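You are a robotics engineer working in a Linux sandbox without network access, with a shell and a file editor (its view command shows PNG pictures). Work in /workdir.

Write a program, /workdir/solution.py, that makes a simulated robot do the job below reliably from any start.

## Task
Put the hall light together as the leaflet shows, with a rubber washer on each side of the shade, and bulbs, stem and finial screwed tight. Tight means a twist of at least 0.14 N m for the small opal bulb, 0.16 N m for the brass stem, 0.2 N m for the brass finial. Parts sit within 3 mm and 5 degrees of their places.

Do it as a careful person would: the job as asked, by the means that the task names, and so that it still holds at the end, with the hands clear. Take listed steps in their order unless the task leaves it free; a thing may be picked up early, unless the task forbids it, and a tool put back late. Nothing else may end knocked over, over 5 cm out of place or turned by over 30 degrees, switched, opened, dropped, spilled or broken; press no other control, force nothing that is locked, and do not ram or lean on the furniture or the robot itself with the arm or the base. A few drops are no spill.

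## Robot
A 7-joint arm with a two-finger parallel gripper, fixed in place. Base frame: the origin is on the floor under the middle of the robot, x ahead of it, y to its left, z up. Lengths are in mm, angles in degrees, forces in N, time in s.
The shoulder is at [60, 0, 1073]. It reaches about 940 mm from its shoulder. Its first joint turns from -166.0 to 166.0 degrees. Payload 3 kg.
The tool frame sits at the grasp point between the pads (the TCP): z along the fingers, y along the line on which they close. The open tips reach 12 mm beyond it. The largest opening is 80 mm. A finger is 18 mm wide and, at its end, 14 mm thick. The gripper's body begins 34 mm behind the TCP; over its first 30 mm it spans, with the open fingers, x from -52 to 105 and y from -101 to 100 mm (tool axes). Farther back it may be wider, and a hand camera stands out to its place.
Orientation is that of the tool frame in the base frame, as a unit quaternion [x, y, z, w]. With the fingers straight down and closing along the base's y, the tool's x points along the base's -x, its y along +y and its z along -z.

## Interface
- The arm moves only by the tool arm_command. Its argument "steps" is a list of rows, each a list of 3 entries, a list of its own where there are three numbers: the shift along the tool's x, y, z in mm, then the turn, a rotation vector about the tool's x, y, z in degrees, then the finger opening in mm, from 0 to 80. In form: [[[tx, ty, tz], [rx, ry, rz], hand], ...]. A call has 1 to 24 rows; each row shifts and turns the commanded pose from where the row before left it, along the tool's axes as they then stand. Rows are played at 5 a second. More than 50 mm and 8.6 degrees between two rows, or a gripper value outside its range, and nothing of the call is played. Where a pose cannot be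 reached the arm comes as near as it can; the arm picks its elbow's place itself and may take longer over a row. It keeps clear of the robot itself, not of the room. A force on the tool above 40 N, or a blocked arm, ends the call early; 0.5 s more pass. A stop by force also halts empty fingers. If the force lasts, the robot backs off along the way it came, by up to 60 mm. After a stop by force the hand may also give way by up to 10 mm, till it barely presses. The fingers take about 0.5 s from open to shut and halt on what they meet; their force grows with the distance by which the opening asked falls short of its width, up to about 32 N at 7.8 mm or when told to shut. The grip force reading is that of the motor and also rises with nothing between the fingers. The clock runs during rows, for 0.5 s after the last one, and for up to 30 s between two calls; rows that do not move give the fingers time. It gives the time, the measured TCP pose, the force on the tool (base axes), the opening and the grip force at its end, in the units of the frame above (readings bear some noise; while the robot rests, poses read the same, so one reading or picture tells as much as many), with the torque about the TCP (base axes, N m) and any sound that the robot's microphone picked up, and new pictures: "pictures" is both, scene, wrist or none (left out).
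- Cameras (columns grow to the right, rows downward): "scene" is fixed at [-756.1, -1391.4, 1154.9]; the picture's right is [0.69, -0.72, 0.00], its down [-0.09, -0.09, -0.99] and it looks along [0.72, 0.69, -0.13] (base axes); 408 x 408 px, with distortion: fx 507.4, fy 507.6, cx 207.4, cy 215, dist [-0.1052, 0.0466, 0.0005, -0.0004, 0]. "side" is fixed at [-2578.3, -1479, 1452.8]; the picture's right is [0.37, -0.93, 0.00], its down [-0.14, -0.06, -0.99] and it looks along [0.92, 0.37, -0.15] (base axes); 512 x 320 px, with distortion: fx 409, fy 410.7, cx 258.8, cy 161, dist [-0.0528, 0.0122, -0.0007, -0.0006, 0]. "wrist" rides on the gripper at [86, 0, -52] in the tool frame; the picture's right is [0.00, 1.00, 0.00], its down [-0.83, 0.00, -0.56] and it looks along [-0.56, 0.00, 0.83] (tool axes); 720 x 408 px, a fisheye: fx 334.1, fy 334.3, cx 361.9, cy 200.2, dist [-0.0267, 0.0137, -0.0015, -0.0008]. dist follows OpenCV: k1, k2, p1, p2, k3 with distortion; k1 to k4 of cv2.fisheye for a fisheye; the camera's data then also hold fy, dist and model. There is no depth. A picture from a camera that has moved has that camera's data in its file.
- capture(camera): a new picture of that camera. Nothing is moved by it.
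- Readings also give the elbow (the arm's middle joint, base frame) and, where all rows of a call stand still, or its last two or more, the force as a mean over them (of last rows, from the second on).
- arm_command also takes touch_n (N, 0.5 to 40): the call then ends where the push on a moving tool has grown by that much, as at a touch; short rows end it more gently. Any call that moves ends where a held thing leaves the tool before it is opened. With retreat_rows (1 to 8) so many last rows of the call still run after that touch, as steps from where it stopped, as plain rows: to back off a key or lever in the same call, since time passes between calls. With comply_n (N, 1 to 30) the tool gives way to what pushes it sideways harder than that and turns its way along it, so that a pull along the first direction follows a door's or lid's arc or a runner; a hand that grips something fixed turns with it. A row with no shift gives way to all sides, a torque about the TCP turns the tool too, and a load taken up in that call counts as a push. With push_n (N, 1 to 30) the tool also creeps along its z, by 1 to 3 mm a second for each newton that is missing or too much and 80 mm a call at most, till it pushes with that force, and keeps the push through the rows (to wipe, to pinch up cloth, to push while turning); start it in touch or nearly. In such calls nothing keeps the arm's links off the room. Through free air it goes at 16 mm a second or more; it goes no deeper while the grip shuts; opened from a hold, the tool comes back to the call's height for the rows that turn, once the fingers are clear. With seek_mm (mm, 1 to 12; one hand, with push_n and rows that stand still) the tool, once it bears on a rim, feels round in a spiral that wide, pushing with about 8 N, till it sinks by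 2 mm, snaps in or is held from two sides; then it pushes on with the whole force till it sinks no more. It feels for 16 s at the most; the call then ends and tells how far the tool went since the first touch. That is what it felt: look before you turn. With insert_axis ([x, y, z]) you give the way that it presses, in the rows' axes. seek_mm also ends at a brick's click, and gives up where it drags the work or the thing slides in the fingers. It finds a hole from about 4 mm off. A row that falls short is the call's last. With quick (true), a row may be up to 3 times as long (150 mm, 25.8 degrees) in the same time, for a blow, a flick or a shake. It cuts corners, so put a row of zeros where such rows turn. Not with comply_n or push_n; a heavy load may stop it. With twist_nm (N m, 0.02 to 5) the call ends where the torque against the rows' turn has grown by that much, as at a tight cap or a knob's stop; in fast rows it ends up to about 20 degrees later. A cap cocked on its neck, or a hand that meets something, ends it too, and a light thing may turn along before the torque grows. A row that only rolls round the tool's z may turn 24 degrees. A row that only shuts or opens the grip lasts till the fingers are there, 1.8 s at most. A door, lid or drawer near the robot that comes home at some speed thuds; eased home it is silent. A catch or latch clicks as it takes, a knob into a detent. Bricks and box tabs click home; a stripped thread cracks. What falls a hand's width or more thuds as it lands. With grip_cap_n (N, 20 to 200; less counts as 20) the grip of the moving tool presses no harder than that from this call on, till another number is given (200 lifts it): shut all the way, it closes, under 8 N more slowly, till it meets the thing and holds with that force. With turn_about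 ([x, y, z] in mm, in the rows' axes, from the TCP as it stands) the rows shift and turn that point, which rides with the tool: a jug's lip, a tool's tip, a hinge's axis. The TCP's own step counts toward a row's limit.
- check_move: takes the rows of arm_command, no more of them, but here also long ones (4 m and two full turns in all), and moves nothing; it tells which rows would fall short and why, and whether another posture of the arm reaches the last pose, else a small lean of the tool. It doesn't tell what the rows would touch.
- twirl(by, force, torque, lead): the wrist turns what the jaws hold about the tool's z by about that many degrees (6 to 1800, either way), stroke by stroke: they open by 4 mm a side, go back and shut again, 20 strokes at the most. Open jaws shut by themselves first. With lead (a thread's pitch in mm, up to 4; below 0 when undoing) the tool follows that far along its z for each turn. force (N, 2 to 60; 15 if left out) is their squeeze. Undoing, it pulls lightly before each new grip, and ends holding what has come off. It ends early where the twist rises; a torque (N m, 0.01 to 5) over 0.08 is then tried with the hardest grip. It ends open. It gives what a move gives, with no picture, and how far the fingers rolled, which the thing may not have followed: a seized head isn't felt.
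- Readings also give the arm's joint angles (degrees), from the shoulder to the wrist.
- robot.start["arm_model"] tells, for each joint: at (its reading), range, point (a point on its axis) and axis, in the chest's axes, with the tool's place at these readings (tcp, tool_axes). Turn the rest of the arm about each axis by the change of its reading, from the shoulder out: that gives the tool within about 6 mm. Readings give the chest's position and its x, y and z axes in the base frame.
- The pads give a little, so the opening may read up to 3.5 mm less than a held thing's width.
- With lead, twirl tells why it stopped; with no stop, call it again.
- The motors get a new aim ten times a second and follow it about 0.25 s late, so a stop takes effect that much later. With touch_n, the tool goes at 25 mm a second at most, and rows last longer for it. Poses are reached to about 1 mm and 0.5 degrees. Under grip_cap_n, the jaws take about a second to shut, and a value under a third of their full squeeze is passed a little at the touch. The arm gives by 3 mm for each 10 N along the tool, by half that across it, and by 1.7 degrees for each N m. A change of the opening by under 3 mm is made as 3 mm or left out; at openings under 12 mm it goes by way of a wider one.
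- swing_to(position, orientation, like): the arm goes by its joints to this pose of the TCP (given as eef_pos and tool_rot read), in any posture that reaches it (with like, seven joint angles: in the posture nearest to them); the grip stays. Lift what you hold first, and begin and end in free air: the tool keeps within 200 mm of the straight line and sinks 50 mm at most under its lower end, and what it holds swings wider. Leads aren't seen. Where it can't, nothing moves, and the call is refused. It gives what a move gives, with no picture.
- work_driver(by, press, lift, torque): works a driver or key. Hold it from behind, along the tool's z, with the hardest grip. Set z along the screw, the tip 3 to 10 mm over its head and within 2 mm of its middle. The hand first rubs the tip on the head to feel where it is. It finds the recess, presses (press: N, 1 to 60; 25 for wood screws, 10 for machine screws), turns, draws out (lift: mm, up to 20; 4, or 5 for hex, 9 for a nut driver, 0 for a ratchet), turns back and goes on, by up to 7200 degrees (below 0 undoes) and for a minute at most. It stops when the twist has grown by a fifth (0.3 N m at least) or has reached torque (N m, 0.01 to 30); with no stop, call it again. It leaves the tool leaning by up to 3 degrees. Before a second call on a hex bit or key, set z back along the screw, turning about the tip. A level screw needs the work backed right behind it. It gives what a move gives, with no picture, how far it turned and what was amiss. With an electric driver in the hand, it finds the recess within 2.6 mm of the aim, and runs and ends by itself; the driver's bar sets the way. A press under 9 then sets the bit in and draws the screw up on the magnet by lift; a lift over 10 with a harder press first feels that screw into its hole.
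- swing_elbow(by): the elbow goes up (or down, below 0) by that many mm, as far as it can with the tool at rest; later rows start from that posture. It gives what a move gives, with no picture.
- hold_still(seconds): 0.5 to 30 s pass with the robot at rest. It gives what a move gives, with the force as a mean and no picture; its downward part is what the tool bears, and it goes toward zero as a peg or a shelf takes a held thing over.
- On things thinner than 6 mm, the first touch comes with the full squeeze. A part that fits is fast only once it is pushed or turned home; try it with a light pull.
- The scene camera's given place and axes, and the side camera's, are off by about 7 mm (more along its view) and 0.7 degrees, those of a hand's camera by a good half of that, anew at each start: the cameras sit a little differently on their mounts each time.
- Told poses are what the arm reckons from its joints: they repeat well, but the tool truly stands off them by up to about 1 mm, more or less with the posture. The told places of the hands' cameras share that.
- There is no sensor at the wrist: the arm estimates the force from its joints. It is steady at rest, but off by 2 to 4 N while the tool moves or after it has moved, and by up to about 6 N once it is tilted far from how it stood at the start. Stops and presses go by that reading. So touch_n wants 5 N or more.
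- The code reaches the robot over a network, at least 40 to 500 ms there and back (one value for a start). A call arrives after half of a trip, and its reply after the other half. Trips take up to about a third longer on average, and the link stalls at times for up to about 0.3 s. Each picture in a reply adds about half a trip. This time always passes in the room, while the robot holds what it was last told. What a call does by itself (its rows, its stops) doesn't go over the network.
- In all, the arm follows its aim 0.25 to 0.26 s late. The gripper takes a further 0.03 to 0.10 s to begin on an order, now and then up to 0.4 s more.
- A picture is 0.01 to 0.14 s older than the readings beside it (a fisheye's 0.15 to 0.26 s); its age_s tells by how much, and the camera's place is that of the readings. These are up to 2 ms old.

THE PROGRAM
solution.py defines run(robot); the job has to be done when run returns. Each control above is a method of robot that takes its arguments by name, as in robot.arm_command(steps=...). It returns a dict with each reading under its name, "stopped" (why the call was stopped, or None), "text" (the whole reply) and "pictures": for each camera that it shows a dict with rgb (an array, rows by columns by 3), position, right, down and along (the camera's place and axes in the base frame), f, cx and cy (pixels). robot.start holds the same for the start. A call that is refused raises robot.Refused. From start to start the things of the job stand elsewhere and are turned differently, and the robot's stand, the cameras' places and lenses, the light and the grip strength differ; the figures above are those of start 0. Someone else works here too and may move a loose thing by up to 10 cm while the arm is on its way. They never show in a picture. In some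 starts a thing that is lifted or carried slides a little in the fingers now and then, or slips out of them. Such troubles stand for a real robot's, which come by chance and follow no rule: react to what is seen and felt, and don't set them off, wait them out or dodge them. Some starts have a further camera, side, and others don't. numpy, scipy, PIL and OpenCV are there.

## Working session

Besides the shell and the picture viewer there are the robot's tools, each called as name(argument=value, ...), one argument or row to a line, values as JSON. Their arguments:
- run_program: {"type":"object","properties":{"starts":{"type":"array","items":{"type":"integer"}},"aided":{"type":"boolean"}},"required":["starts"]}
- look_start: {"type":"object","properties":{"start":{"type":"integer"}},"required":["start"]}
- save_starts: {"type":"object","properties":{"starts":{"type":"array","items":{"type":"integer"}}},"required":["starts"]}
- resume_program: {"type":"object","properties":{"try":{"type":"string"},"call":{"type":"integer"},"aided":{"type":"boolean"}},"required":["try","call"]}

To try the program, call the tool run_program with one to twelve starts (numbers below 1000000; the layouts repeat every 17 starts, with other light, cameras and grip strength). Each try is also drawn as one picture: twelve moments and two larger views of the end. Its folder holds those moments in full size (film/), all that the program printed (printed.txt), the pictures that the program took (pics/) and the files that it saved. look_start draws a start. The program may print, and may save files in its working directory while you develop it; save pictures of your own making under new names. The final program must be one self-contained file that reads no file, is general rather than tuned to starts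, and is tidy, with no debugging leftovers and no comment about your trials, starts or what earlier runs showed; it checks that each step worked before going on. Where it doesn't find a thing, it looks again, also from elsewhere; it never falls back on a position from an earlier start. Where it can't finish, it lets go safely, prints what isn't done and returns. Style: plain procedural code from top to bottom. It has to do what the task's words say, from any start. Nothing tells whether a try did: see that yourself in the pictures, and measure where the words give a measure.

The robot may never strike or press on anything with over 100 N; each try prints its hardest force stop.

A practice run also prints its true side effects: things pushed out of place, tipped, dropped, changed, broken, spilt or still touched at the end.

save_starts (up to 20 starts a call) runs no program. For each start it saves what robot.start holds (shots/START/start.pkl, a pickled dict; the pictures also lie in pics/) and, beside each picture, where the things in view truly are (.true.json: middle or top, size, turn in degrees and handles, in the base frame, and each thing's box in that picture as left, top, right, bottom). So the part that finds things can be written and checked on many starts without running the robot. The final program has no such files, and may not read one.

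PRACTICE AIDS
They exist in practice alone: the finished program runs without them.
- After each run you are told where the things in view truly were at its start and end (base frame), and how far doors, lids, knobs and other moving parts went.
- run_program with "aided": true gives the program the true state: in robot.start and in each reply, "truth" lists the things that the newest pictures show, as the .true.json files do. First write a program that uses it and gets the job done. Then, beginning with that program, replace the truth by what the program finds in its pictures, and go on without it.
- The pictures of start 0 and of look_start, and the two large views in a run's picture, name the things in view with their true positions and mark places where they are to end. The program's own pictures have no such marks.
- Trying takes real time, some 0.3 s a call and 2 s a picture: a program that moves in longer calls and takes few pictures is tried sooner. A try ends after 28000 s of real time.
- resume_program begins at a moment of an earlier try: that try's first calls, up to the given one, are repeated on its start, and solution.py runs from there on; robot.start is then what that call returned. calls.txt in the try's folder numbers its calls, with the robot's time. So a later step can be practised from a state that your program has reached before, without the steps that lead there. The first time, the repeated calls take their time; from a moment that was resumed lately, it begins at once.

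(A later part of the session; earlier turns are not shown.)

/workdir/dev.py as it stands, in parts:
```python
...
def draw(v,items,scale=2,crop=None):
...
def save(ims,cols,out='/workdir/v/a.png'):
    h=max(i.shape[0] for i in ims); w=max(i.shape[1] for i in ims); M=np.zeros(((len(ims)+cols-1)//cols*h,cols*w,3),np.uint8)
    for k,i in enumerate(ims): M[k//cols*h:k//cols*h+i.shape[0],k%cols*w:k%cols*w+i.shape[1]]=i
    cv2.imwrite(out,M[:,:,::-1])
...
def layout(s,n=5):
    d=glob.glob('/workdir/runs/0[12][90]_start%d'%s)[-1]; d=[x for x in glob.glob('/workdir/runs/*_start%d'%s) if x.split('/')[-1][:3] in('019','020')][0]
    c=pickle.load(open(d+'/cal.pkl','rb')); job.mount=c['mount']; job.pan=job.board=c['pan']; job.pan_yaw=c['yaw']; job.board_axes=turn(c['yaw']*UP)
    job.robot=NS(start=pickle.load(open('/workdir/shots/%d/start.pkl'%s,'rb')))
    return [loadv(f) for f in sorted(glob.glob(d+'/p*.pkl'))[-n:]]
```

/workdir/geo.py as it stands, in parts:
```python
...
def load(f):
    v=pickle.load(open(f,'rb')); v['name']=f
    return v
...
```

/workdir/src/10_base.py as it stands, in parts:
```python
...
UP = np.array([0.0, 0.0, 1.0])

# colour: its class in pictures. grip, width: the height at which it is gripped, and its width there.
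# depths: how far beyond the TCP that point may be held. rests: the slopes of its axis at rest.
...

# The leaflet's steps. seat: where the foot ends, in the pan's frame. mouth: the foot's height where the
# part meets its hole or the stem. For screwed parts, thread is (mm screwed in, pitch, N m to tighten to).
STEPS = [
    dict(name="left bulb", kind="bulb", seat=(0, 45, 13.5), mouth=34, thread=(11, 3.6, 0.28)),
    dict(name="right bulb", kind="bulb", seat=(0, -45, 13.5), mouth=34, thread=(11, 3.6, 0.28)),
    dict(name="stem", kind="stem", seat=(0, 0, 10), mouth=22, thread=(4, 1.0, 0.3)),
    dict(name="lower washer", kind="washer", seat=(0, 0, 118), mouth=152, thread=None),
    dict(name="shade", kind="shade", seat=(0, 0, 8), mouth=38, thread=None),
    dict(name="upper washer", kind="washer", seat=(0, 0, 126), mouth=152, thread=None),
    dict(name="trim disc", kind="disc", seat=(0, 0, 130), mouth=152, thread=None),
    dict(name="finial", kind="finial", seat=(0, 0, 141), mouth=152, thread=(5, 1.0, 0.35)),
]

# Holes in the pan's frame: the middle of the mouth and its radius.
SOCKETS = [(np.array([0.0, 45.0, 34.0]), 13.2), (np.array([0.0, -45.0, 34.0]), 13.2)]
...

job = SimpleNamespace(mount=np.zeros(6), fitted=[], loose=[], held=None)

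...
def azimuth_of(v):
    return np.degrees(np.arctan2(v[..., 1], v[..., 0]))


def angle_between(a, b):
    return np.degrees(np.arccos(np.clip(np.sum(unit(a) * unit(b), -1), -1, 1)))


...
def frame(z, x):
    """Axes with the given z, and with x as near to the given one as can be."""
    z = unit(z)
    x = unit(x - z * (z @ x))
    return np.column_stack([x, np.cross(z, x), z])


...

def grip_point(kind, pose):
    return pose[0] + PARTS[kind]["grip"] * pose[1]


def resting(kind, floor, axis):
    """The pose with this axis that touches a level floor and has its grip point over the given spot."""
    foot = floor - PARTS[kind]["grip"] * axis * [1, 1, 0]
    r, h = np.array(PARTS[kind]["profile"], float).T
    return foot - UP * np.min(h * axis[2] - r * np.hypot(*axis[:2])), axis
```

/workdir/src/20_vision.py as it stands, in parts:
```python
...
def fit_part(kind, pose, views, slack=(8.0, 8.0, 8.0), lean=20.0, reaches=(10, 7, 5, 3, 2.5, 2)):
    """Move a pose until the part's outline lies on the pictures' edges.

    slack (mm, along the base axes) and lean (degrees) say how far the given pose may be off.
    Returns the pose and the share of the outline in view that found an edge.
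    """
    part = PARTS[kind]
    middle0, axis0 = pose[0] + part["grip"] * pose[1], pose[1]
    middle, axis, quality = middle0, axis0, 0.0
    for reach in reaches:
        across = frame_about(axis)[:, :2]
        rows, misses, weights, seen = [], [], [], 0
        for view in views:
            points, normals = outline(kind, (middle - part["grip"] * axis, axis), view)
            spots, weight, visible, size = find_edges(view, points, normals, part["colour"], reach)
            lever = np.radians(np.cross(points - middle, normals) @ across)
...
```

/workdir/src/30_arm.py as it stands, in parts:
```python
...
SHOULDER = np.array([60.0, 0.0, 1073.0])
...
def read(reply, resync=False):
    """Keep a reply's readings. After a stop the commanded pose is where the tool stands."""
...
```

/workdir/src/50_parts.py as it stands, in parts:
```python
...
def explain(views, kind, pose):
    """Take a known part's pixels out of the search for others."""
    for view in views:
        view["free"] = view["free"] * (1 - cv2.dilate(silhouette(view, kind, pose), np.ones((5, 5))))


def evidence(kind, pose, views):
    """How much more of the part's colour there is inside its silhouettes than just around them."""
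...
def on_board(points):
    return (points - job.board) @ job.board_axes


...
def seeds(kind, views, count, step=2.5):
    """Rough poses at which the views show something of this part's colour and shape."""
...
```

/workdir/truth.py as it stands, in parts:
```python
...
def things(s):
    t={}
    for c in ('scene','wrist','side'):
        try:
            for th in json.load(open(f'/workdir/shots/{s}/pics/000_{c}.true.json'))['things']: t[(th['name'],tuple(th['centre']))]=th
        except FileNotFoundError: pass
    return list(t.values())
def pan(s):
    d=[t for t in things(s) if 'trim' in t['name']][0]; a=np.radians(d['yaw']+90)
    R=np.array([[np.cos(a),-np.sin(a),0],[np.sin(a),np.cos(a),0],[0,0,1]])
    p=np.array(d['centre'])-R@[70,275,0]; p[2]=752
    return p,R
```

```bash
cd /workdir && cat devhook.py x.py m.py b.sh dev.py t7.py t9.py truth.py last.sh; ls runs | tail -30
```

```text
# ---- development hooks
import pickle as _pk, types as _ty
np.set_printoptions(suppress=True,precision=2,linewidth=200)
_D=dict(n=0,pic=0,last={},verbose=True)
_SKIP=('time_s','eef_pos','tool_rot','wrist_force','ft_torque','opening','grasp_force','joint angles','elbow','chest position','chest axes','pictures','mean force',"joints allow a turn about the tool's z of")
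def _log(*a):
    with open('log.txt','a') as f: print(*a,file=f)
def _wrap(robot):
    print=_log
    def mk(name):
        def f(**kw):
            _D['n']+=1
            try: r=getattr(robot,name)(**kw)
            except robot.Refused as e:
                print('#%d REFUSED'%_D['n'],name,e); raise
            o={k:(len(v) if k=='steps' else v) for k,v in kw.items()}
            extra=[l for l in r['text'].split('\n') if l.split(':')[0] not in _SKIP]
            if 'eef_pos' in r and name!='capture':
                _D['r']=r
                R=Rotation.from_quat(r['tool_rot']).as_matrix()
                print('#%d %.0fs'%(_D['n'],r['time_s']),name[:5],o,'h',kw['steps'][-1][2] if 'steps' in kw else '',r['eef_pos'],'tilt %.0f'%angle_between(R[:,2],-UP),'F',r['wrist_force'],'T',r['ft_torque'],'op',r['opening'],r['grasp_force'],'J',[round(j) for j in r['joint angles']],extra or '')
            elif name!='capture': print('#%d'%_D['n'],name,extra)
            if r.get('pictures') and 'wrist' in r['pictures']:
                p=dict(r['pictures']['wrist']); q=_D['r']; p.update(tcp=np.array(q['eef_pos']),R=Rotation.from_quat(q['tool_rot']).as_matrix(),opening=q['opening'],truth=r.get('truth'),mount=job.mount.copy())
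                _pk.dump(p,open('p%03d.pkl'%_D['n'],'wb'))
                ch=[]
                for t in r.get('truth') or []:
                    if 'yaw' not in t: continue
                    k=(t['name'],tuple(t['centre']),t['yaw'],t['tilt'])
                    if k not in _D['last']: ch.append('%s %s y%d t%d'%(t['name'].split()[-1],[int(c) for c in t['centre']],t['yaw'],t['tilt']))
                    _D['last'][k]=1
                print('#%d picture'%_D['n'],'; '.join(ch))
            return r
        return f
    _D['r']=robot.start
    return _ty.SimpleNamespace(start=robot.start,Refused=robot.Refused,**{n:mk(n) for n in ('arm_command','capture','check_move','twirl','swing_to','swing_elbow','hold_still')})
_run=run
def run(robot):
    _run(_wrap(robot))
def begin(robot):
    job.robot=robot; job.hand=80 if robot.start['opening']>78 else round(robot.start['opening']); read(robot.start,True)
    if robot.start['grasp_force']>10: job.hand=0
def run(robot):
    begin(robot)
    _D['verbose']=False
    find_pan()
    views=overview()
    _pk.dump(dict(pan=job.pan,yaw=job.pan_yaw,mount=job.mount),open('cal.pkl','wb'))
    print('PAN',job.pan,job.pan_yaw,job.mount)
cd /workdir; cat src/[1-8]*.py x.py m.py devhook.py > solution.py; python3 -m py_compile solution.py
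import glob,pickle,sys,time
exec(''.join(open(f).read() for f in sorted(glob.glob('/workdir/src/[1-8]*.py'))))
np.set_printoptions(suppress=True,precision=2,linewidth=170)
def loadv(f,opening=None):
    p=pickle.load(open(f,'rb')); v=make_view(p,p['tcp'],p['R'],p.get('opening',80) if opening is None else opening); v['name']=f; v['truth']=p.get('truth'); return v
def draw(v,items,scale=2,crop=None):
    im=cv2.resize(v['rgb'].clip(0,255).astype(np.uint8),None,fx=scale,fy=scale,interpolation=cv2.INTER_CUBIC)
    m=cv2.resize(v['clear'],None,fx=scale,fy=scale).astype(np.uint8); im[cv2.morphologyEx(m,cv2.MORPH_GRADIENT,np.ones((2,2)))>0]=(0,255,255)
    allp=[]
    for it in items:
        P=outline(it[0],it[1],v)[0] if isinstance(it[0],str) else it
        uv=(project(v,P)+.5)*scale-.5; allp.append(uv)
        for u in uv: cv2.circle(im,(int(round(u[0])),int(round(u[1]))),1,(255,0,0),-1)
    if crop:
        c=np.vstack(allp); c=((c.min(0)+c.max(0))/2).astype(int); im=cv2.getRectSubPix(im,crop,(float(c[0]),float(c[1])))
    return im
def save(ims,cols,out='/workdir/v/a.png'):
    h=max(i.shape[0] for i in ims); w=max(i.shape[1] for i in ims); M=np.zeros(((len(ims)+cols-1)//cols*h,cols*w,3),np.uint8)
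    for k,i in enumerate(ims): M[k//cols*h:k//cols*h+i.shape[0],k%cols*w:k%cols*w+i.shape[1]]=i
    cv2.imwrite(out,M[:,:,::-1])
from types import SimpleNamespace as NS
def layout(s,n=5):
    d=glob.glob('/workdir/runs/0[12][90]_start%d'%s)[-1]; d=[x for x in glob.glob('/workdir/runs/*_start%d'%s) if x.split('/')[-1][:3] in('019','020')][0]
    c=pickle.load(open(d+'/cal.pkl','rb')); job.mount=c['mount']; job.pan=job.board=c['pan']; job.pan_yaw=c['yaw']; job.board_axes=turn(c['yaw']*UP)
    job.robot=NS(start=pickle.load(open('/workdir/shots/%d/start.pkl'%s,'rb')))
    return [loadv(f) for f in sorted(glob.glob(d+'/p*.pkl'))[-n:]]
from dev import *
import dev
log=[]
dev.DBG=lambda *a: log.append(a)
def centre(kind,pose): return pose[0]+pose[1]*PARTS[kind]['profile'][-1][1]/2
res={}
for s in map(int,sys.argv[1:] or range(17)):
    vs=layout(s); t0=time.time(); log.clear()
    tr={(t['name'],tuple(t['centre'])):t for v in vs for t in v['truth']}.values()
    explain(vs,'pan',(job.pan,UP)); out=[]; res[s]={}
    for kind,n in (('shade',1),('bulb',2),('stem',1),('disc',1),('finial',1),('washer',2)):
        f=find_parts(kind,vs,n); res[s][kind]=f
        for p in f:
            t=min((t for t in tr if t['name'].endswith(kind)),key=lambda t:np.linalg.norm(t['centre']-centre(kind,p)))
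            out.append('%s %.0f/%.0f'%(kind[:2],np.linalg.norm(t['centre']-centre(kind,p)),angle_between(p[1],UP)-t['tilt']))
        if len(f)<n: out.append('MISS '+kind)
    print(s,'%.0fs'%(time.time()-t0),' '.join(out),'|',' '.join('%.2f/%.2f'%tuple(np.sort(np.append(l[1],[0,0]))[::-1][:2]) for l in log),flush=True)
if not sys.argv[1:]: pickle.dump(res,open('found.pkl','wb'))
from dev import *
import dev
log=[]
dev.DBG=lambda *a: log.append(a)
res=pickle.load(open('found.pkl','rb'))
def desc(h):
    l,y=lean_and_yaw(*h); return 't%2.0f J%s'%(np.linalg.norm(l),postures([h])[0][0][3:].round().astype(int).tolist())
for s in map(int,sys.argv[1:] or range(17)):
    layout(s,1); job.loose=[(k,p) for k in res[s] for p in res[s][k]]; job.fitted=[]; t0=time.time(); out=[]
    for step in STEPS:
        kind=step['kind']
        c=[t for t in job.loose if t[0]==kind]
        if not c: out.append(kind+' none'); continue
        th=min(c,key=lambda t:np.linalg.norm(t[1][0]-job.pan)); job.loose=[t for t in job.loose if t is not th]; map_obstacles(); pose=th[1]
        for k in range(3):
            log.clear()
            try: hand,direct=plan_grasp(step,pose)
            except RuntimeError as e: out.append('%s FAIL'%kind); break
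            l=log[-1]; local=in_tool(hand,pose); job.tcp=hand[0]
            if direct:
                r,cs=plan_seating(step,local)
                out.append('%s %.1f+%.1f t%.0f/%.0f'%(kind[:2],l[2]-cs,cs,angle_between(hand[1][:,2],-UP),angle_between(r[:,2],-UP))); break
            h=plan_laying(kind,local); pose=in_room(h,local)
            out.append('%s %.1f t%.0f LAY(%d,%d e%d c%.1f)'%(kind[:2],l[1],angle_between(hand[1][:,2],-UP),*on_board(grip_point(kind,pose))[:2],90-angle_between(pose[1],UP),log[-1][1]))
            if pose[1][2]>.7: pose=resting(kind,np.append(grip_point(kind,pose)[:2],job.board[2]),UP)
        job.fitted.append(step)
    print(s,'%.0fs'%(time.time()-t0),'; '.join(out),flush=True)
import json,pickle,numpy as np
def things(s):
    t={}
    for c in ('scene','wrist','side'):
        try:
            for th in json.load(open(f'/workdir/shots/{s}/pics/000_{c}.true.json'))['things']: t[(th['name'],tuple(th['centre']))]=th
        except FileNotFoundError: pass
    return list(t.values())
def pan(s):
    d=[t for t in things(s) if 'trim' in t['name']][0]; a=np.radians(d['yaw']+90)
    R=np.array([[np.cos(a),-np.sin(a),0],[np.sin(a),np.cos(a),0],[0,0,1]])
    p=np.array(d['centre'])-R@[70,275,0]; p[2]=752
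    return p,R
ls -d /workdir/runs/*_start* | sort -V | tail -${1:-1}
006_start4
007_start4
008_start11
009_start4
010_start4
011_start4
012_start4
013_start4
014_start4
015_start4
016_start4
017_start4
018_start4
019_start0
019_start1
019_start2
019_start3
019_start4
019_start5
019_start6
019_start7
019_start8
020_start10
020_start11
020_start12
020_start13
020_start14
020_start15
020_start16
020_start9
```

View /workdir/start0/pics/000_scene.png

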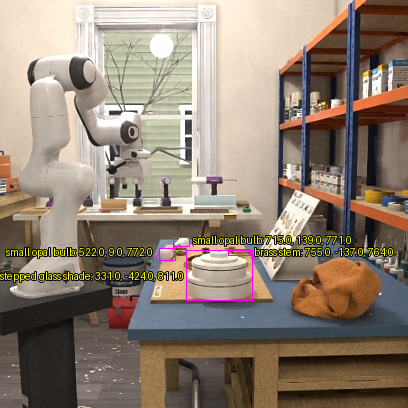

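View /workdir/start0/pics/000_wrist.png

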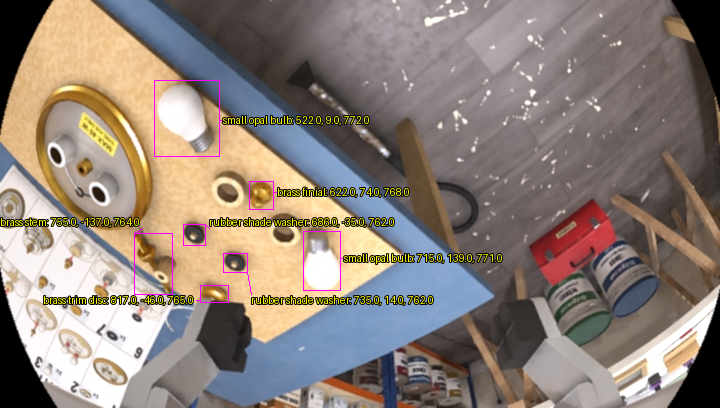

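```bash
cd /workdir && cat > t10.py <<'E'
from truth import *
np.set_printoptions(suppress=True,precision=0,linewidth=200)
for s in range(17):
    p,R=pan(s)
    out=[]
    seen=set()
    for t in things(s):
        if 'tilt' not in t: continue
        c=np.array(t['centre']); l=(c-p)@R
        k=(t['name'],)+tuple(np.round(l/8))
        if k in seen: continue
        seen.add(k)
        out.append('%s(%d,%d,%d t%d r%d)'%(t['name'].split()[-1][:3],*l,t['tilt'],np.hypot(c[0]-60,c[1])))
    print(s,p,'yaw %d'%np.degrees(np.arctan2(R[1,0],R[0,0])),' '.join(out))
E
python3 t10.py; python3 -c "
import json;print(json.dumps(json.load(open('shots/0/pics/000_wrist.true.json')),indent=0)[:1500].replace('\n',' '))"; ls runs/018_start4 runs/020_start9; cat runs/020_start9/printed.txt
```

```text
0 [ 573. -191.  752.] yaw -45 was(-30,190,10 t0 r626) sha(-6,-335,59 t0 r503) was(-30,259,10 t0 r675) dis(70,275,13 t0 r758) bul(-177,105,20 t77 r462) bul(-132,333,19 t79 r669) ste(90,166,12 t84 r708) fin(-152,221,16 t0 r566)
1 [590. 220. 752.] yaw 0 was(-30,190,10 t0 r646) sha(-79,-267,59 t0 r453) was(-30,260,10 t0 r693) dis(70,275,13 t0 r777) bul(-186,102,19 t70 r471) bul(-80,402,20 t77 r767) ste(-190,165,6 t94 r513) fin(72,376,16 t0 r847) boa(-30,0,11 t0 r546) pan(0,0,17 t0 r573)
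2 [690. 270. 752.] yaw 0 was(-30,190,10 t0 r756) sha(-25,-318,59 t0 r606) was(-30,260,10 t0 r800) dis(70,275,13 t0 r887) bul(-180,169,20 t77 r628) bul(-55,406,20 t77 r887) ste(-100,187,12 t84 r699) fin(-124,332,16 t0 r786) boa(-30,0,11 t0 r657) pan(0,0,17 t0 r685)
3 [590. 220. 752.] yaw 0 was(-30,190,10 t0 r646) sha(-69,-307,59 t0 r469) was(-30,260,10 t0 r693) dis(70,275,13 t0 r777) bul(-207,186,17 t60 r518) bul(-77,362,20 t77 r737) ste(54,152,12 t84 r692) fin(-54,455,-1 t111 r825) boa(-30,0,11 t0 r546) pan(0,0,17 t0 r573)
4 [540. 220. 752.] yaw 0 was(-30,190,10 t0 r608) sha(-22,-287,59 t0 r462) was(-30,260,10 t0 r657) dis(70,275,13 t0 r739) bul(-170,120,20 t77 r460) bul(-62,358,20 t77 r713) ste(-99,164,12 t84 r540) fin(24,331,16 t0 r746) pan(0,0,17 t0 r528) boa(-30,0,11 t0 r500)
5 [540. 270. 752.] yaw 0 was(-30,190,10 t0 r643) sha(19,-251,59 t0 r499) was(-30,260,10 t0 r695) dis(70,275,13 t0 r774) bul(-197,127,18 t69 r487) bul(10,463,7 t79 r881) ste(-187,52,9 t78 r435) fin(-37,318,16 t0 r736)
6 [640. 220. 752.] yaw 0 was(-30,190,10 t0 r686) sha(-19,-293,59 t0 r565) was(-30,260,10 t0 r730) dis(70,275,13 t0 r817) bul(-181,37,19 t73 r474) bul(35,402,20 t77 r874) ste(-98,204,12 t84 r641) fin(-24,306,16 t0 r765) boa(-30,0,11 t0 r592) pan(0,0,17 t0 r620)
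7 [403. 431. 752.] yaw 45 was(-29,189,13 t18 r575) sha(-45,-343,59 t0 r575) was(-29,260,10 t0 r609) dis(70,275,13 t0 r703) bul(-190,197,20 t77 r441) bul(-12,330,20 t77 r663) ste(21,155,15 t90 r608) fin(-76,353,16 t0 r628) boa(-29,0,11 t0 r521) pan(0,0,17 t0 r550)
8 [540. 370. 752.] yaw 0 was(-30,190,10 t0 r718) sha(-21,-318,59 t0 r461) was(-30,260,10 t0 r774) dis(70,275,13 t0 r847) bul(-130,190,40 t0 r660) bul(-134,337,21 t77 r787) ste(35,202,12 t84 r769) fin(-73,339,16 t0 r817)
9 [640. 320. 752.] yaw 0 was(-30,190,10 t0 r750) sha(-17,-355,59 t0 r564) was(-30,260,10 t0 r799) dis(70,275,13 t0 r881) bul(-171,103,20 t77 r588) bul(-166,351,20 t77 r788) ste(-85,195,12 t84 r714) fin(-91,269,16 t0 r765) boa(-30,0,11 t0 r636) pan(0,0,17 t0 r662)
10 [540. 320. 752.] yaw 0 was(-30,190,10 t0 r680) sha(30,-280,59 t0 r511) was(-30,260,10 t0 r734) dis(70,275,13 t0 r810) bul(-157,137,21 t77 r559) bul(-127,326,20 t77 r736) ste(-169,35,11 t83 r471) fin(53,331,16 t0 r841)
11 [640. 320. 752.] yaw 0 was(-30,190,10 t0 r750) sha(36,-266,59 t0 r618) was(-30,260,10 t0 r799) dis(70,275,13 t0 r881) bul(-181,145,21 t77 r612) bul(-130,275,40 t0 r746) ste(54,158,12 t84 r794) fin(-125,344,16 t0 r804)
12 [540. 220. 752.] yaw 0 was(-30,190,10 t0 r608) sha(12,-313,59 t0 r500) was(-30,260,10 t0 r657) dis(70,275,13 t0 r739) bul(-164,-16,20 t77 r376) bul(27,462,8 t77 r849) ste(-183,97,9 t78 r434) fin(-134,343,16 t0 r660) boa(-30,0,11 t0 r500) pan(0,0,17 t0 r528)
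13 [640. 270. 752.] yaw 0 was(-30,190,10 t0 r717) sha(21,-346,59 t0 r605) was(-30,260,10 t0 r763) dis(70,275,13 t0 r848) bul(-194,111,18 t72 r542) bul(-107,333,20 t77 r766) ste(48,207,12 t84 r788) fin(-141,244,16 t0 r675) pan(0,0,17 t0 r639) boa(-30,0,11 t0 r612)
14 [ 537. -226.  752.] yaw -45 was(-28,190,10 t0 r595) sha(-8,-325,59 t0 r510) was(-29,260,10 t0 r640) dis(70,275,13 t0 r725) bul(-183,130,20 t77 r440) bul(-129,275,40 t0 r583) ste(-189,79,6 t95 r400) fin(-17,416,16 t0 r763) pan(0,0,17 t0 r527) boa(-29,0,11 t0 r499)
15 [540. 320. 752.] yaw 0 was(-30,190,10 t0 r680) sha(-23,-341,59 t0 r457) was(-30,260,10 t0 r734) dis(70,275,13 t0 r810) bul(-161,64,20 t77 r499) bul(-51,429,16 t62 r863) ste(-204,184,4 t93 r574) fin(-120,388,16 t0 r794) boa(-30,0,11 t0 r552) pan(0,0,17 t0 r576)
16 [540. 270. 752.] yaw 0 was(-30,190,10 t0 r643) sha(32,-310,59 t0 r513) was(-30,260,10 t0 r695) dis(70,275,13 t0 r774) bul(-177,109,20 t77 r485) bul(-136,365,20 t77 r722) ste(-101,182,12 t84 r589) fin(-34,444,4 t0 r841)
{ "time_s": 0.0, "things": [ { "name": "rubber shade washer", "centre": [ 686.0, -35.0, 762.0 ], "size": [ 32.0, 32.0, 4.0 ], "yaw": -135.0, "tilt": 0, "foot_top_z": [ 760.0, 764.0 ], "box": [ 183, 224, 205, 245 ] }, { "name": "stepped glass shade", "centre": [ 331.0, -424.0, 811.0 ], "size": [ 190.0, 185.0, 118.0 ], "yaw": -15.0, "tilt": 0, "foot_top_z": [ 752.0, 870.0 ] }, { "name": "rubber shade washer", "centre": [ 735.0, 14.0, 762.0 ], "size": [ 32.0, 32.0, 4.0 ], "yaw": -135.0, "tilt": 0, "foot_top_z": [ 760.0, 764.0 ], "box": [ 223, 253, 247, 272 ] }, { "name": "brass trim disc", "centre": [ 817.0, -46.0, 765.0 ], "size": [ 44.0, 44.0, 11.0 ], "yaw": -135.0, "tilt": 0, "foot_top_z": [ 760.0, 771.0 ], "box": [ 200, 285, 228, 302 ] }, { "name": "small opal bulb", "centre":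 [ 522.0, 9.0, 772.0 ], "size": [ 47.0, 47.0, 80.0 ], "yaw": 58.0, "tilt": 77, "foot_top_z": [ 736.0, 808.0 ], "box": [ 154, 80, 219, 156 ] }, { "name": "small opal bulb", "centre": [ 715.0, 139.0, 771.0 ], "size": [ 47.0, 47.0, 80.0 ], "yaw": 104.0, "tilt": 79, "foot_top_z": [ 731.0, 812.0 ], "box": [ 303, 231, 340, 290 ] }, { "name": "brass stem", "centre": [ 755.0, -137.0, 764.0 ], "size": [ 30.0, 30.0, 142.0 ], "yaw": -71.0, "tilt": 84, "foot_top_z": [ 738.0, 789.0 ], "box": [ 134, 233, 172, 294 ] }, { "name": "brass finial", "centre": [ 622.0, 74.0, 768.0 ], "size": [ 27.0, 27.0, 32.0 ], "yaw": 98.0, "tilt": 0, "foot_top_z": [ 752.0, 784.0 ], "box": [ 249, 181, 273, 209 ] } ] }
runs/018_start4:
calls.txt
film
film.png
p002.pkl
p004.pkl
p008.pkl
p010.pkl
p012.pkl
p014.pkl
p016.pkl
p018.pkl
p020.pkl
p022.pkl
p024.pkl
p028.pkl
p030.pkl
p032.pkl
p034.pkl
p036.pkl
p038.pkl
p040.pkl
p042.pkl
p044.pkl
p048.pkl
p050.pkl
p052.pkl
p054.pkl
p056.pkl
p058.pkl
p060.pkl
p062.pkl
p064.pkl
p066.pkl
p068.pkl
pics
printed.txt
solution.py

runs/020_start9:
cal.pkl
calls.txt
film
film.png
log.txt
p002.pkl
p004.pkl
p006.pkl
p008.pkl
p010.pkl
p012.pkl
p014.pkl
p016.pkl
p018.pkl
p020.pkl
p022.pkl
p024.pkl
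p026.pkl
p028.pkl
pics
printed.txt
solution.py
PAN [640.24 319.61 751.62] 0.17840442155707864 [ 0.54  0.91  1.9  -0.09  0.19  0.09]
```

```bash
cd /workdir && awk '/^def run\(robot\)/{c++} c>=1' runs/018_start4/solution.py | head -90; head -c 5000 runs/018_start4/printed.txt
```

```text
def run(robot):
    begin(robot)
    S=np.array([536.4,218.0,904])
    local=vpick('washer',np.array([510.,480,760]),11,48,60)
    vplace(local,S,60,40); fingers(48); look(); shift(UP*70,rest=2); look()
    local=vpick('disc',np.array([610.,495,760]),11,60,60)
    vplace(local,S,60,40); fingers(60); look(); shift(UP*70,rest=2); look()
    local=vpick('finial',np.array([564.,551,752]),14,44,60)
    vplace(local,S,60,30); fingers(44); look()
    for k in range(4):
        r=robot.twirl(by=720,force=15,torque=0.35,lead=1.0); read(r,True); job.hand=round(r['opening'])
        look()
        if 'torque asked' in r['text']: break
    shift(UP*70,rest=2); look()


# ---- development hooks
import pickle as _pk, types as _ty
np.set_printoptions(suppress=True,precision=2,linewidth=200)
_D=dict(n=0,pic=0,last={},verbose=True)
_SKIP=('time_s','eef_pos','tool_rot','wrist_force','ft_torque','opening','grasp_force','joint angles','elbow','chest position','chest axes','pictures','mean force',"joints allow a turn about the tool's z of")
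def _wrap(robot):
    def mk(name):
        def f(**kw):
            _D['n']+=1
            try: r=getattr(robot,name)(**kw)
            except robot.Refused as e:
                print('#%d REFUSED'%_D['n'],name,e); raise
            o={k:(len(v) if k=='steps' else v) for k,v in kw.items()}
            extra=[l for l in r['text'].split('\n') if l.split(':')[0] not in _SKIP]
            if 'eef_pos' in r and name!='capture':
                _D['r']=r
                R=Rotation.from_quat(r['tool_rot']).as_matrix()
                print('#%d %.0fs'%(_D['n'],r['time_s']),name[:5],o,'h',kw['steps'][-1][2] if 'steps' in kw else '',r['eef_pos'],'tilt %.0f'%angle_between(R[:,2],-UP),'F',r['wrist_force'],'T',r['ft_torque'],'op',r['opening'],r['grasp_force'],'J',[round(j) for j in r['joint angles']],extra or '')
            elif name!='capture': print('#%d'%_D['n'],name,extra)
            if r.get('pictures') and 'wrist' in r['pictures']:
                p=dict(r['pictures']['wrist']); q=_D['r']; p.update(tcp=np.array(q['eef_pos']),R=Rotation.from_quat(q['tool_rot']).as_matrix(),opening=q['opening'],truth=r.get('truth'),mount=job.mount.copy())
                _pk.dump(p,open('p%03d.pkl'%_D['n'],'wb'))
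                ch=[]
                for t in r.get('truth') or []:
                    if 'yaw' not in t: continue
                    k=(t['name'],tuple(t['centre']),t['yaw'],t['tilt'])
                    if k not in _D['last']: ch.append('%s %s y%d t%d'%(t['name'].split()[-1],[int(c) for c in t['centre']],t['yaw'],t['tilt']))
                    _D['last'][k]=1
                print('#%d picture'%_D['n'],'; '.join(ch))
            return r
        return f
    _D['r']=robot.start
    return _ty.SimpleNamespace(start=robot.start,Refused=robot.Refused,**{n:mk(n) for n in ('arm_command','capture','check_move','twirl','swing_to','swing_elbow','hold_still')})
_run=run
def run(robot):
    _run(_wrap(robot))
#1 367s arm_c {'steps': 13} h 76.0 [509.8, 480.2, 871.9] tilt 0 F [0.7, -0.2, -0.6] T [-0.05, 0.06, 0.18] op 76.0 0.0 J [33, 34, 15, 102, -12, 45, -113] 
#2 picture washer [535, 218, 872] y-109 t0; shade [536, 216, 819] y-27 t0; washer [510, 480, 762] y-90 t0; disc [610, 495, 765] y-90 t0; bulb [535, 173, 804] y-51 t0; bulb [478, 578, 772] y87 t77; stem [536, 218, 833] y-49 t0; finial [564, 551, 768] y-109 t0; pan [536, 218, 769] y-92 t0; board [510, 220, 763] y-90 t0; carton [740, 640, 594] y-90 t0; leaflet [828, 205, 873] y-86 t0
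#3 370s arm_c {'steps': 10} h 76.0 [509.6, 480.1, 821.9] tilt 0 F [0.7, -0.2, 0.2] T [-0.01, 0.1, 0.15] op 76.0 0.0 J [43, 38, 4, 102, -4, 40, -58] 
#4 picture 
fit washer [509.98 480.86 759.29] [-0.01  0.03  1.  ] 0.9946309752383474
#5 371s arm_c {'steps': 2} h 48.0 [509.6, 480.1, 822.0] tilt 0 F [0.8, -0.2, 0.3] T [-0.01, 0.1, 0.13] op 48.0 0.0 J [43, 38, 4, 102, -4, 40, -58] 
#6 373s arm_c {'steps': 6} h 48.0 [509.7, 481.1, 772.0] tilt 0 F [-0.5, 0.1, -1.0] T [0.03, -0.02, 0.02] op 48.0 0.0 J [44, 44, 3, 100, -3, 36, -58] 
#7 374s arm_c {'steps': 2} h 0.0 [509.7, 481.1, 771.6] tilt 0 F [-1.1, 0.8, -0.9] T [0.0, -0.08, 0.13] op 29.5 25.4 J [44, 44, 3, 100, -3, 36, -58] 
#8 picture washer [510, 480, 763] y-90 t1
#9 376s arm_c {'steps': 4} h 0.0 [509.6, 481.4, 801.2] tilt 0 F [-1.0, 2.1, -2.1] T [-0.11, -0.07, 0.0] op 29.5 24.9 J [44, 41, 3, 101, -3, 38, -58] 
#10 picture washer [510, 480, 792] y-90 t1
#11 379s arm_c {'steps': 13} h 0.0 [536.9, 218.2, 941.8] tilt 0 F [-0.5, -0.3, -1.1] T [0.15, 0.02, 0.08] op 29.5 24.7 J [27, 6, -3, 132, 1, 42, -61] 
#12 picture washer [537, 217, 933] y-113 t1
#13 380s arm_c {'steps': 3} h 0.0 [536.4, 218.0, 920.2] tilt 0 F [-0.3, 0.4, -1.3] T [0.03, -0.1, 0.13] op 29.5 25.0 J [27, 9, -3, 132, 1, 39, -61] 
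#14 picture washer [536, 217, 911] y-113 t1
#15 384s arm_c {'steps': 14, 'touch_n': 6} h 0.0 [536.3, 218.3, 889.9] tilt 0 F [-1.0, 0.3, 0.8] T [0.05, 0.05, 0.25] op 29.5 24.6 J [30, 12, -6, 133, 2, 35, -62] ["stopped in row 13: the force on the tool changed by as much as was asked; the commanded pose now lies on the row's line, as far along as the tool got"]
#16 picture washer [536, 217, 881] y-113 t1
#17 385s arm_c {'steps': 2} h 48.0 [536.3, 218.3, 889.9] tilt 0 F [-0.5, 0.5, 0.1] T [0.04, 0.04, 0.23] op 48.5 0.0 J [30, 12, -6, 133, 2, 35, -62] 
#18 picture washer [536, 217, 880] y-113 t0
#19 386s arm_c {'steps': 4} h 48.0 [536.3, 218.4, 959.7] tilt 0 F [-1.0, 0.2, -1.5] T [0.09, -0.09, 0.1] op 48.5 0.0 J [30, 4, -6, 131, 1, 44, -61] 
#20 picture 
#21 390s arm_c {'steps': 13} h 48.0 [610.8, 495.1, 870.5] tilt 0 F [0.1, 0.3, -1.6] T [-0.04, -0.02, 0.12] op 48.5 0.1 J [35, 48, 9, 77, -8, 56, -116] 
#22 picture 
#23 392s arm_c {'steps': 10} h 48.0 [610.9, 495.0, 820.7] tilt 0 F [-0.4, 0.5, -0.5] T [-0.11, -0.16, 0.12] op 48.5 0.0 J [42, 52, -1, 76, 0, 52, -60] 
#24 picture 
fit disc [610.21 495.28 760.05] [-0.01 -0.    1.  ] 0.9357632723721591
#25 394s arm_c {'steps': 2} h 60.0 [610.9, 495.0, 820.7] tilt 0 F [-0.4, 0.5, -0.4] T [-0.11, -0.14, 0.12] op 60.5 0.0 J [42, 52, -1, 76, 0, 52, -60] 
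#26 395s arm_c {'steps': 5} h 60.0 [610.8, 495.7, 771.2] tilt 0 F [-0.3, -0.4, 0.2] T [0.11, 0.0, 0.15] op 60.5 0.1 J [44, 58, -2, 74, 2, 49, -61] 
#27 396s arm_c {'steps': 2} h 0.0 [611.0, 495.5, 771.1] tilt 0 F [0.0, -0.4, 0.2] T [0.1, 0.02, 0.15] op 42.2 24.9 J [44, 58, -2, 74, 2, 49, -61] 
#28 picture disc [611, 495, 766] y-90 t0
#29 398s arm_c {'steps': 4} h 0.0 [610.6, 495.0, 800.9] tilt 0 F [-0.2, 0.1, -1.6] T [0.13, 0.06, -0.05] op 42.2 25.3 J [43, 54, -2, 75, 2, 50, -61] 
#30 picture disc [610, 495, 795] y-90 t0
#31 402s arm_c {'steps': 14} h 0.0 [535.8, 218.1, 940.4] tilt 0 F [-0.3, 0.5, -2.1] T [0.01, 0.01, 0.09] op 42.2 25.3 J [34, 6, -9, 132, 1, 42, -61] 
#32 picture disc [536, 218, 935] y-108 t0
#33 403s arm_c {'steps': 3} h 0.0 [535.9, 218.2, 919.5] tilt 0 F [0.0, 0.8, -0.5] T [-0.01, 0.04, 0.14] op 42.2 24.7 J [34, 9, -9, 132, 2, 39, -61] 
#34 picture disc [536, 218, 914] y-108 t0
#35 406s arm_c {'steps': 14, 'touch_n': 6} h 0.0 [536.6, 218.1, 892.8] tilt 0 F [-0.8, 0.6, 0.8] T [-0.06, -0.03, 0.15] op 42.2 25.7 J [33, 12, -9, 133, 3, 35, -62] ["stopped in row 12: the force on the tool changed by as much as was asked; the commanded pose now lies on the row's line, as far along as the tool got"]
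#36 picture disc [536, 218, 887] y-108 t0
#37 407s arm_c {'steps': 2} h 60.0 [536.6, 218.0, 892.7] tilt 0 F [-0.4, 0.6, -0.7] T [-0.04, -0.07, 0.14] op 60.2 0.0 J [33, 12, -9, 133, 3, 35, -62] 
#38 picture shade [536, 217, 819] y-27 t0
#39 409s arm_c {'steps': 4} h 60.0 [536.4, 218.1, 962.8] tilt 0 F [-0.9, 1.8, -3.3] T [-0.18, -0.17, -0.03] op 60.2 0.1 J [33, 4, -9, 131, 1, 45, -60] 
#40 picture 
#41 412s arm_c {'steps': 14} h 60.0 [563.8, 551.1, 865.3] tilt 0 F [-1.0, -1.4, 0.1] T [0.2, -0.23, -0.01] op 60.2 0.0 J [41, 50, 10, 74, -9, 57, -116] 
#42 picture 
#43 415s arm_c {'steps': 10} h 60.0 [563.6, 551.1, 815.7] tilt 0 F [-1.6, 0.2, 0.5] T [0.01, -
```

```bash
cd /workdir && python3 - <<'E'
from dev import *
res=pickle.load(open('found.pkl','rb'))
for s in range(17):
    layout(s,1)
    for k in ('bulb','stem'):
        for p in res[s][k]:
            g=grip_point(k,p); d=g-SHOULDER
            if np.linalg.norm(d)>870 or k=='stem': print(s,k,on_board(g).round(),'dist %.0f'%np.linalg.norm(d),'axis az rel radial %.0f'%((azimuth_of(p[1])-azimuth_of(d)+180)%360-180),'board az %.0f'%azimuth_of(p[1]@job.board_axes),'el %.0f'%(90-angle_between(p[1],UP)))
print(job.robot.start['arm_model']['range'])
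E
```

```text
0 stem [ 68. 146.  15.] dist 743 axis az rel radial -171 board az -138 el 7
1 stem [-216.  182.    1.] dist 600 axis az rel radial 97 board az 149 el -5
2 bulb [-64. 420.  25.] dist 939 axis az rel radial 74 board az 125 el 14
2 stem [-103.  218.   15.] dist 780 axis az rel radial 55 board az 97 el 6
3 stem [ 23. 155.  16.] dist 734 axis az rel radial 142 board az 176 el 6
4 stem [-96. 133.  15.] dist 606 axis az rel radial -126 board az -84 el 6
5 bulb [  8. 479.  12.] dist 946 axis az rel radial 41 board az 98 el 13
5 stem [-166.   30.   15.] dist 532 axis az rel radial -90 board az -47 el 12
6 bulb [ 48. 412.  25.] dist 939 axis az rel radial -10 board az 35 el 14
6 stem [-76. 183.  15.] dist 714 axis az rel radial -83 board az -45 el 6
7 stem [ 50. 146.  14.] dist 704 axis az rel radial -38 board az -19 el -0
8 stem [ 44. 174.  15.] dist 816 axis az rel radial -118 board az -72 el 6
9 stem [-74. 224.  15.] dist 803 axis az rel radial 23 board az 70 el 6
10 stem [-149.   12.   13.] dist 561 axis az rel radial -95 board az -50 el 8
11 stem [ 41. 186.  16.] dist 859 axis az rel radial 74 board az 114 el 6
12 bulb [ 44. 467.  14.] dist 918 axis az rel radial -30 board az 23 el 1
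12 stem [-157.   82.   15.] dist 539 axis az rel radial -75 board az -32 el 13
13 stem [ 74. 222.  15.] dist 874 axis az rel radial -7 board az 30 el 6
14 stem [-217.   65.    3.] dist 489 axis az rel radial 167 board az -152 el -5
15 bulb [-60. 416.  25.] dist 899 axis az rel radial 175 board az -124 el 27
15 stem [-223.  209.    3.] dist 669 axis az rel radial 64 board az 128 el -3
16 stem [-83. 208.  14.] dist 692 axis az rel radial 6 board az 56 el 6
[[-164.0, 164.0], [-99.0, 99.0], [-164.0, 164.0], [6.0, 174.0], [-164.0, 164.0], [-33.0, 179.0], [-209.0, 119.0]]
```

```bash
cd /workdir && cp -r src src_old1 && python3 - <<'E'
import re
p='src/10_base.py'; s=open(p).read()
a=s.index('# colour: its class'); b=s.index("# The leaflet's steps.")
s=s[:a]+'''# colour: its class in pictures. middle: the height of its thickest stretch. rests: the slopes of its axis
# at rest. profile: its outline as (radius, height) from the foot.
PARTS = {
    "shade": dict(colour="white", middle=112, rests=(90,), profile=[
        (0, 0), (94.7, 0), (94.7, 48), (80, 54), (80, 90), (54, 95), (54, 103), (26, 106), (26, 118), (0, 118)]),
    "bulb": dict(colour="white", middle=56, rests=(13, 90), profile=[
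        (0, 0), (5, 0), (12.3, 4.5), (12.3, 20), (13.2, 21), (14.4, 27), (17.3, 34), (20.8, 42), (23, 49),
        (23.5, 56), (22.2, 64), (17.6, 72), (9.3, 77.8), (0, 79.8)]),
    "stem": dict(colour="brass", middle=102, rests=(6, 90), profile=[
        (0, 0), (3.8, 0), (4.9, 1.2), (4.9, 96), (14.8, 96), (14.8, 108), (4.9, 108), (4.9, 140.5), (3.5, 142),
        (0, 142)]),
    "disc": dict(colour="brass", middle=3.5, rests=(90,), profile=[
        (0, 0), (21.8, 0), (21.8, 7), (15, 9.7), (6, 11), (0, 11)]),
    "finial": dict(colour="brass", middle=6, rests=(90, -21), profile=[
        (0, 0), (13.3, 0), (13.3, 12), (9, 15.5), (5, 18), (5, 21), (7.3, 25), (4.8, 29.5), (0, 32)]),
    "washer": dict(colour="black", middle=2, rests=(90,), profile=[
        (0, 0), (15.9, 0), (15.9, 4), (0, 4)]),
    "pan": dict(colour="brass", middle=10, profile=[
        (0, 0), (114.3, 0), (115.6, 3), (115.6, 7.5), (112, 14), (104, 22.7), (0, 22.7)]),
}

# Ways to grip each part, the best first: at which height, how wide it is there, how far the fingers open
# for it, how far beyond the TCP it may be held, how far from square the fingers may close on it, and
# whether that grip is good for fitting the part or only for moving it.
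GRIPS = {
    "shade": [dict(height=112, width=52, gape=66, depths=(7,), skew=0, fits=True)],
    "bulb": [dict(height=56, width=47, gape=58, depths=(1, 6), skew=15, fits=True),
             dict(height=56, width=47, gape=80, depths=(1, 9), skew=48, fits=False)],
    "stem": [dict(height=102, width=30, gape=41, depths=(3, 6, 9), skew=0, fits=True),
             dict(height=126, width=10, gape=24, depths=(4, 8), skew=0, fits=True),
             dict(height=72, width=10, gape=24, depths=(5, 9), skew=0, fits=False)],
    "disc": [dict(height=3.5, width=44, gape=55, depths=(6, 8, 10), skew=0, fits=True)],
    "finial": [dict(height=6, width=27, gape=38, depths=(4, 7.5, 10), skew=0, fits=True)],
    "washer": [dict(height=2, width=32, gape=43, depths=(7, 9, 10.8), skew=0, fits=True)],
}

'''+s[b:]
a=s.index("# The leaflet's steps."); b=s.index("# Holes in the pan's frame")
s=s[:a]+'''# The leaflet's steps. seat: where the foot ends, in the pan's frame. mouth: the foot's height where the
# part meets its hole or the stem. stand: its height when let go there. torque: N m to tighten it to.
STEPS = [
    dict(name="left bulb", kind="bulb", seat=(0, 45, 13.5), mouth=34, stand=24.5, pitch=3.6, torque=0.28),
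    dict(name="right bulb", kind="bulb", seat=(0, -45, 13.5), mouth=34, stand=24.5, pitch=3.6, torque=0.28),
    dict(name="stem", kind="stem", seat=(0, 0, 10), mouth=22, stand=14, pitch=1.0, torque=0.3),
    dict(name="lower washer", kind="washer", seat=(0, 0, 118), mouth=152, stand=118, pitch=None),
    dict(name="shade", kind="shade", seat=(0, 0, 8), mouth=38, stand=8, pitch=None),
    dict(name="upper washer", kind="washer", seat=(0, 0, 126), mouth=152, stand=126, pitch=None),
    dict(name="trim disc", kind="disc", seat=(0, 0, 130), mouth=152, stand=130, pitch=None),
    dict(name="finial", kind="finial", seat=(0, 0, 141), mouth=152, stand=146, pitch=1.0, torque=0.35),
]

'''+s[b:]
s=s.replace('job = SimpleNamespace(mount=np.zeros(6), fitted=[], loose=[], held=None)','job = SimpleNamespace(mount=np.zeros(6), fitted=[], loose=[], held=None, failed=[])')
s=s.replace('''def grip_point(kind, pose):
    return pose[0] + PARTS[kind]["grip"] * pose[1]''','''def middle_of(kind, pose):
    return pose[0] + PARTS[kind]["middle"] * pose[1]''')
s=s.replace('has its grip point over','has its middle over').replace('PARTS[kind]["grip"]','PARTS[kind]["middle"]')
open(p,'w').write(s)
p='src/20_vision.py'; s=open(p).read()
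s=s.replace('part["grip"]','part["middle"]')
open(p,'w').write(s)
E
cat > t11.py <<'E'
from dev import *
import dev
dev.DBG=lambda *a:None
vs=layout(1); explain(vs,'pan',(job.pan,UP))
print([t['centre'] for v in vs for t in v['truth'] if 'shade' in t['name'] and 'glass' in t['name']][:1])
for sd in seeds('shade',vs,12):
    f=fit_part('shade',sd,vs,lean=2,reaches=(20,14,9,6,4,2)); print(sd[0],f[0][0],f[1],evidence('shade',f[0],vs))
save([draw(v,[('shade',sd)],1) for v in vs],2)
E
python3 t11.py
```

```text
[[511.0, -47.0, 811.0]]
[560.43 -67.84 759.8 ] [547.67 -61.52 749.58] 0.17356136745876735 0.5896580272902416
[802.47  18.47 759.8 ] [828.57  24.79 780.49] 0.2079136439732143 0.4963645729520196
[798.66 260.95 759.8 ] [824.48 258.42 746.75] 0.16661212833625907 0.4865892474416012
[796.89 125.94 759.8 ] [805.83 110.67 763.55] 0.18135903722090688 0.4467580788582467
```

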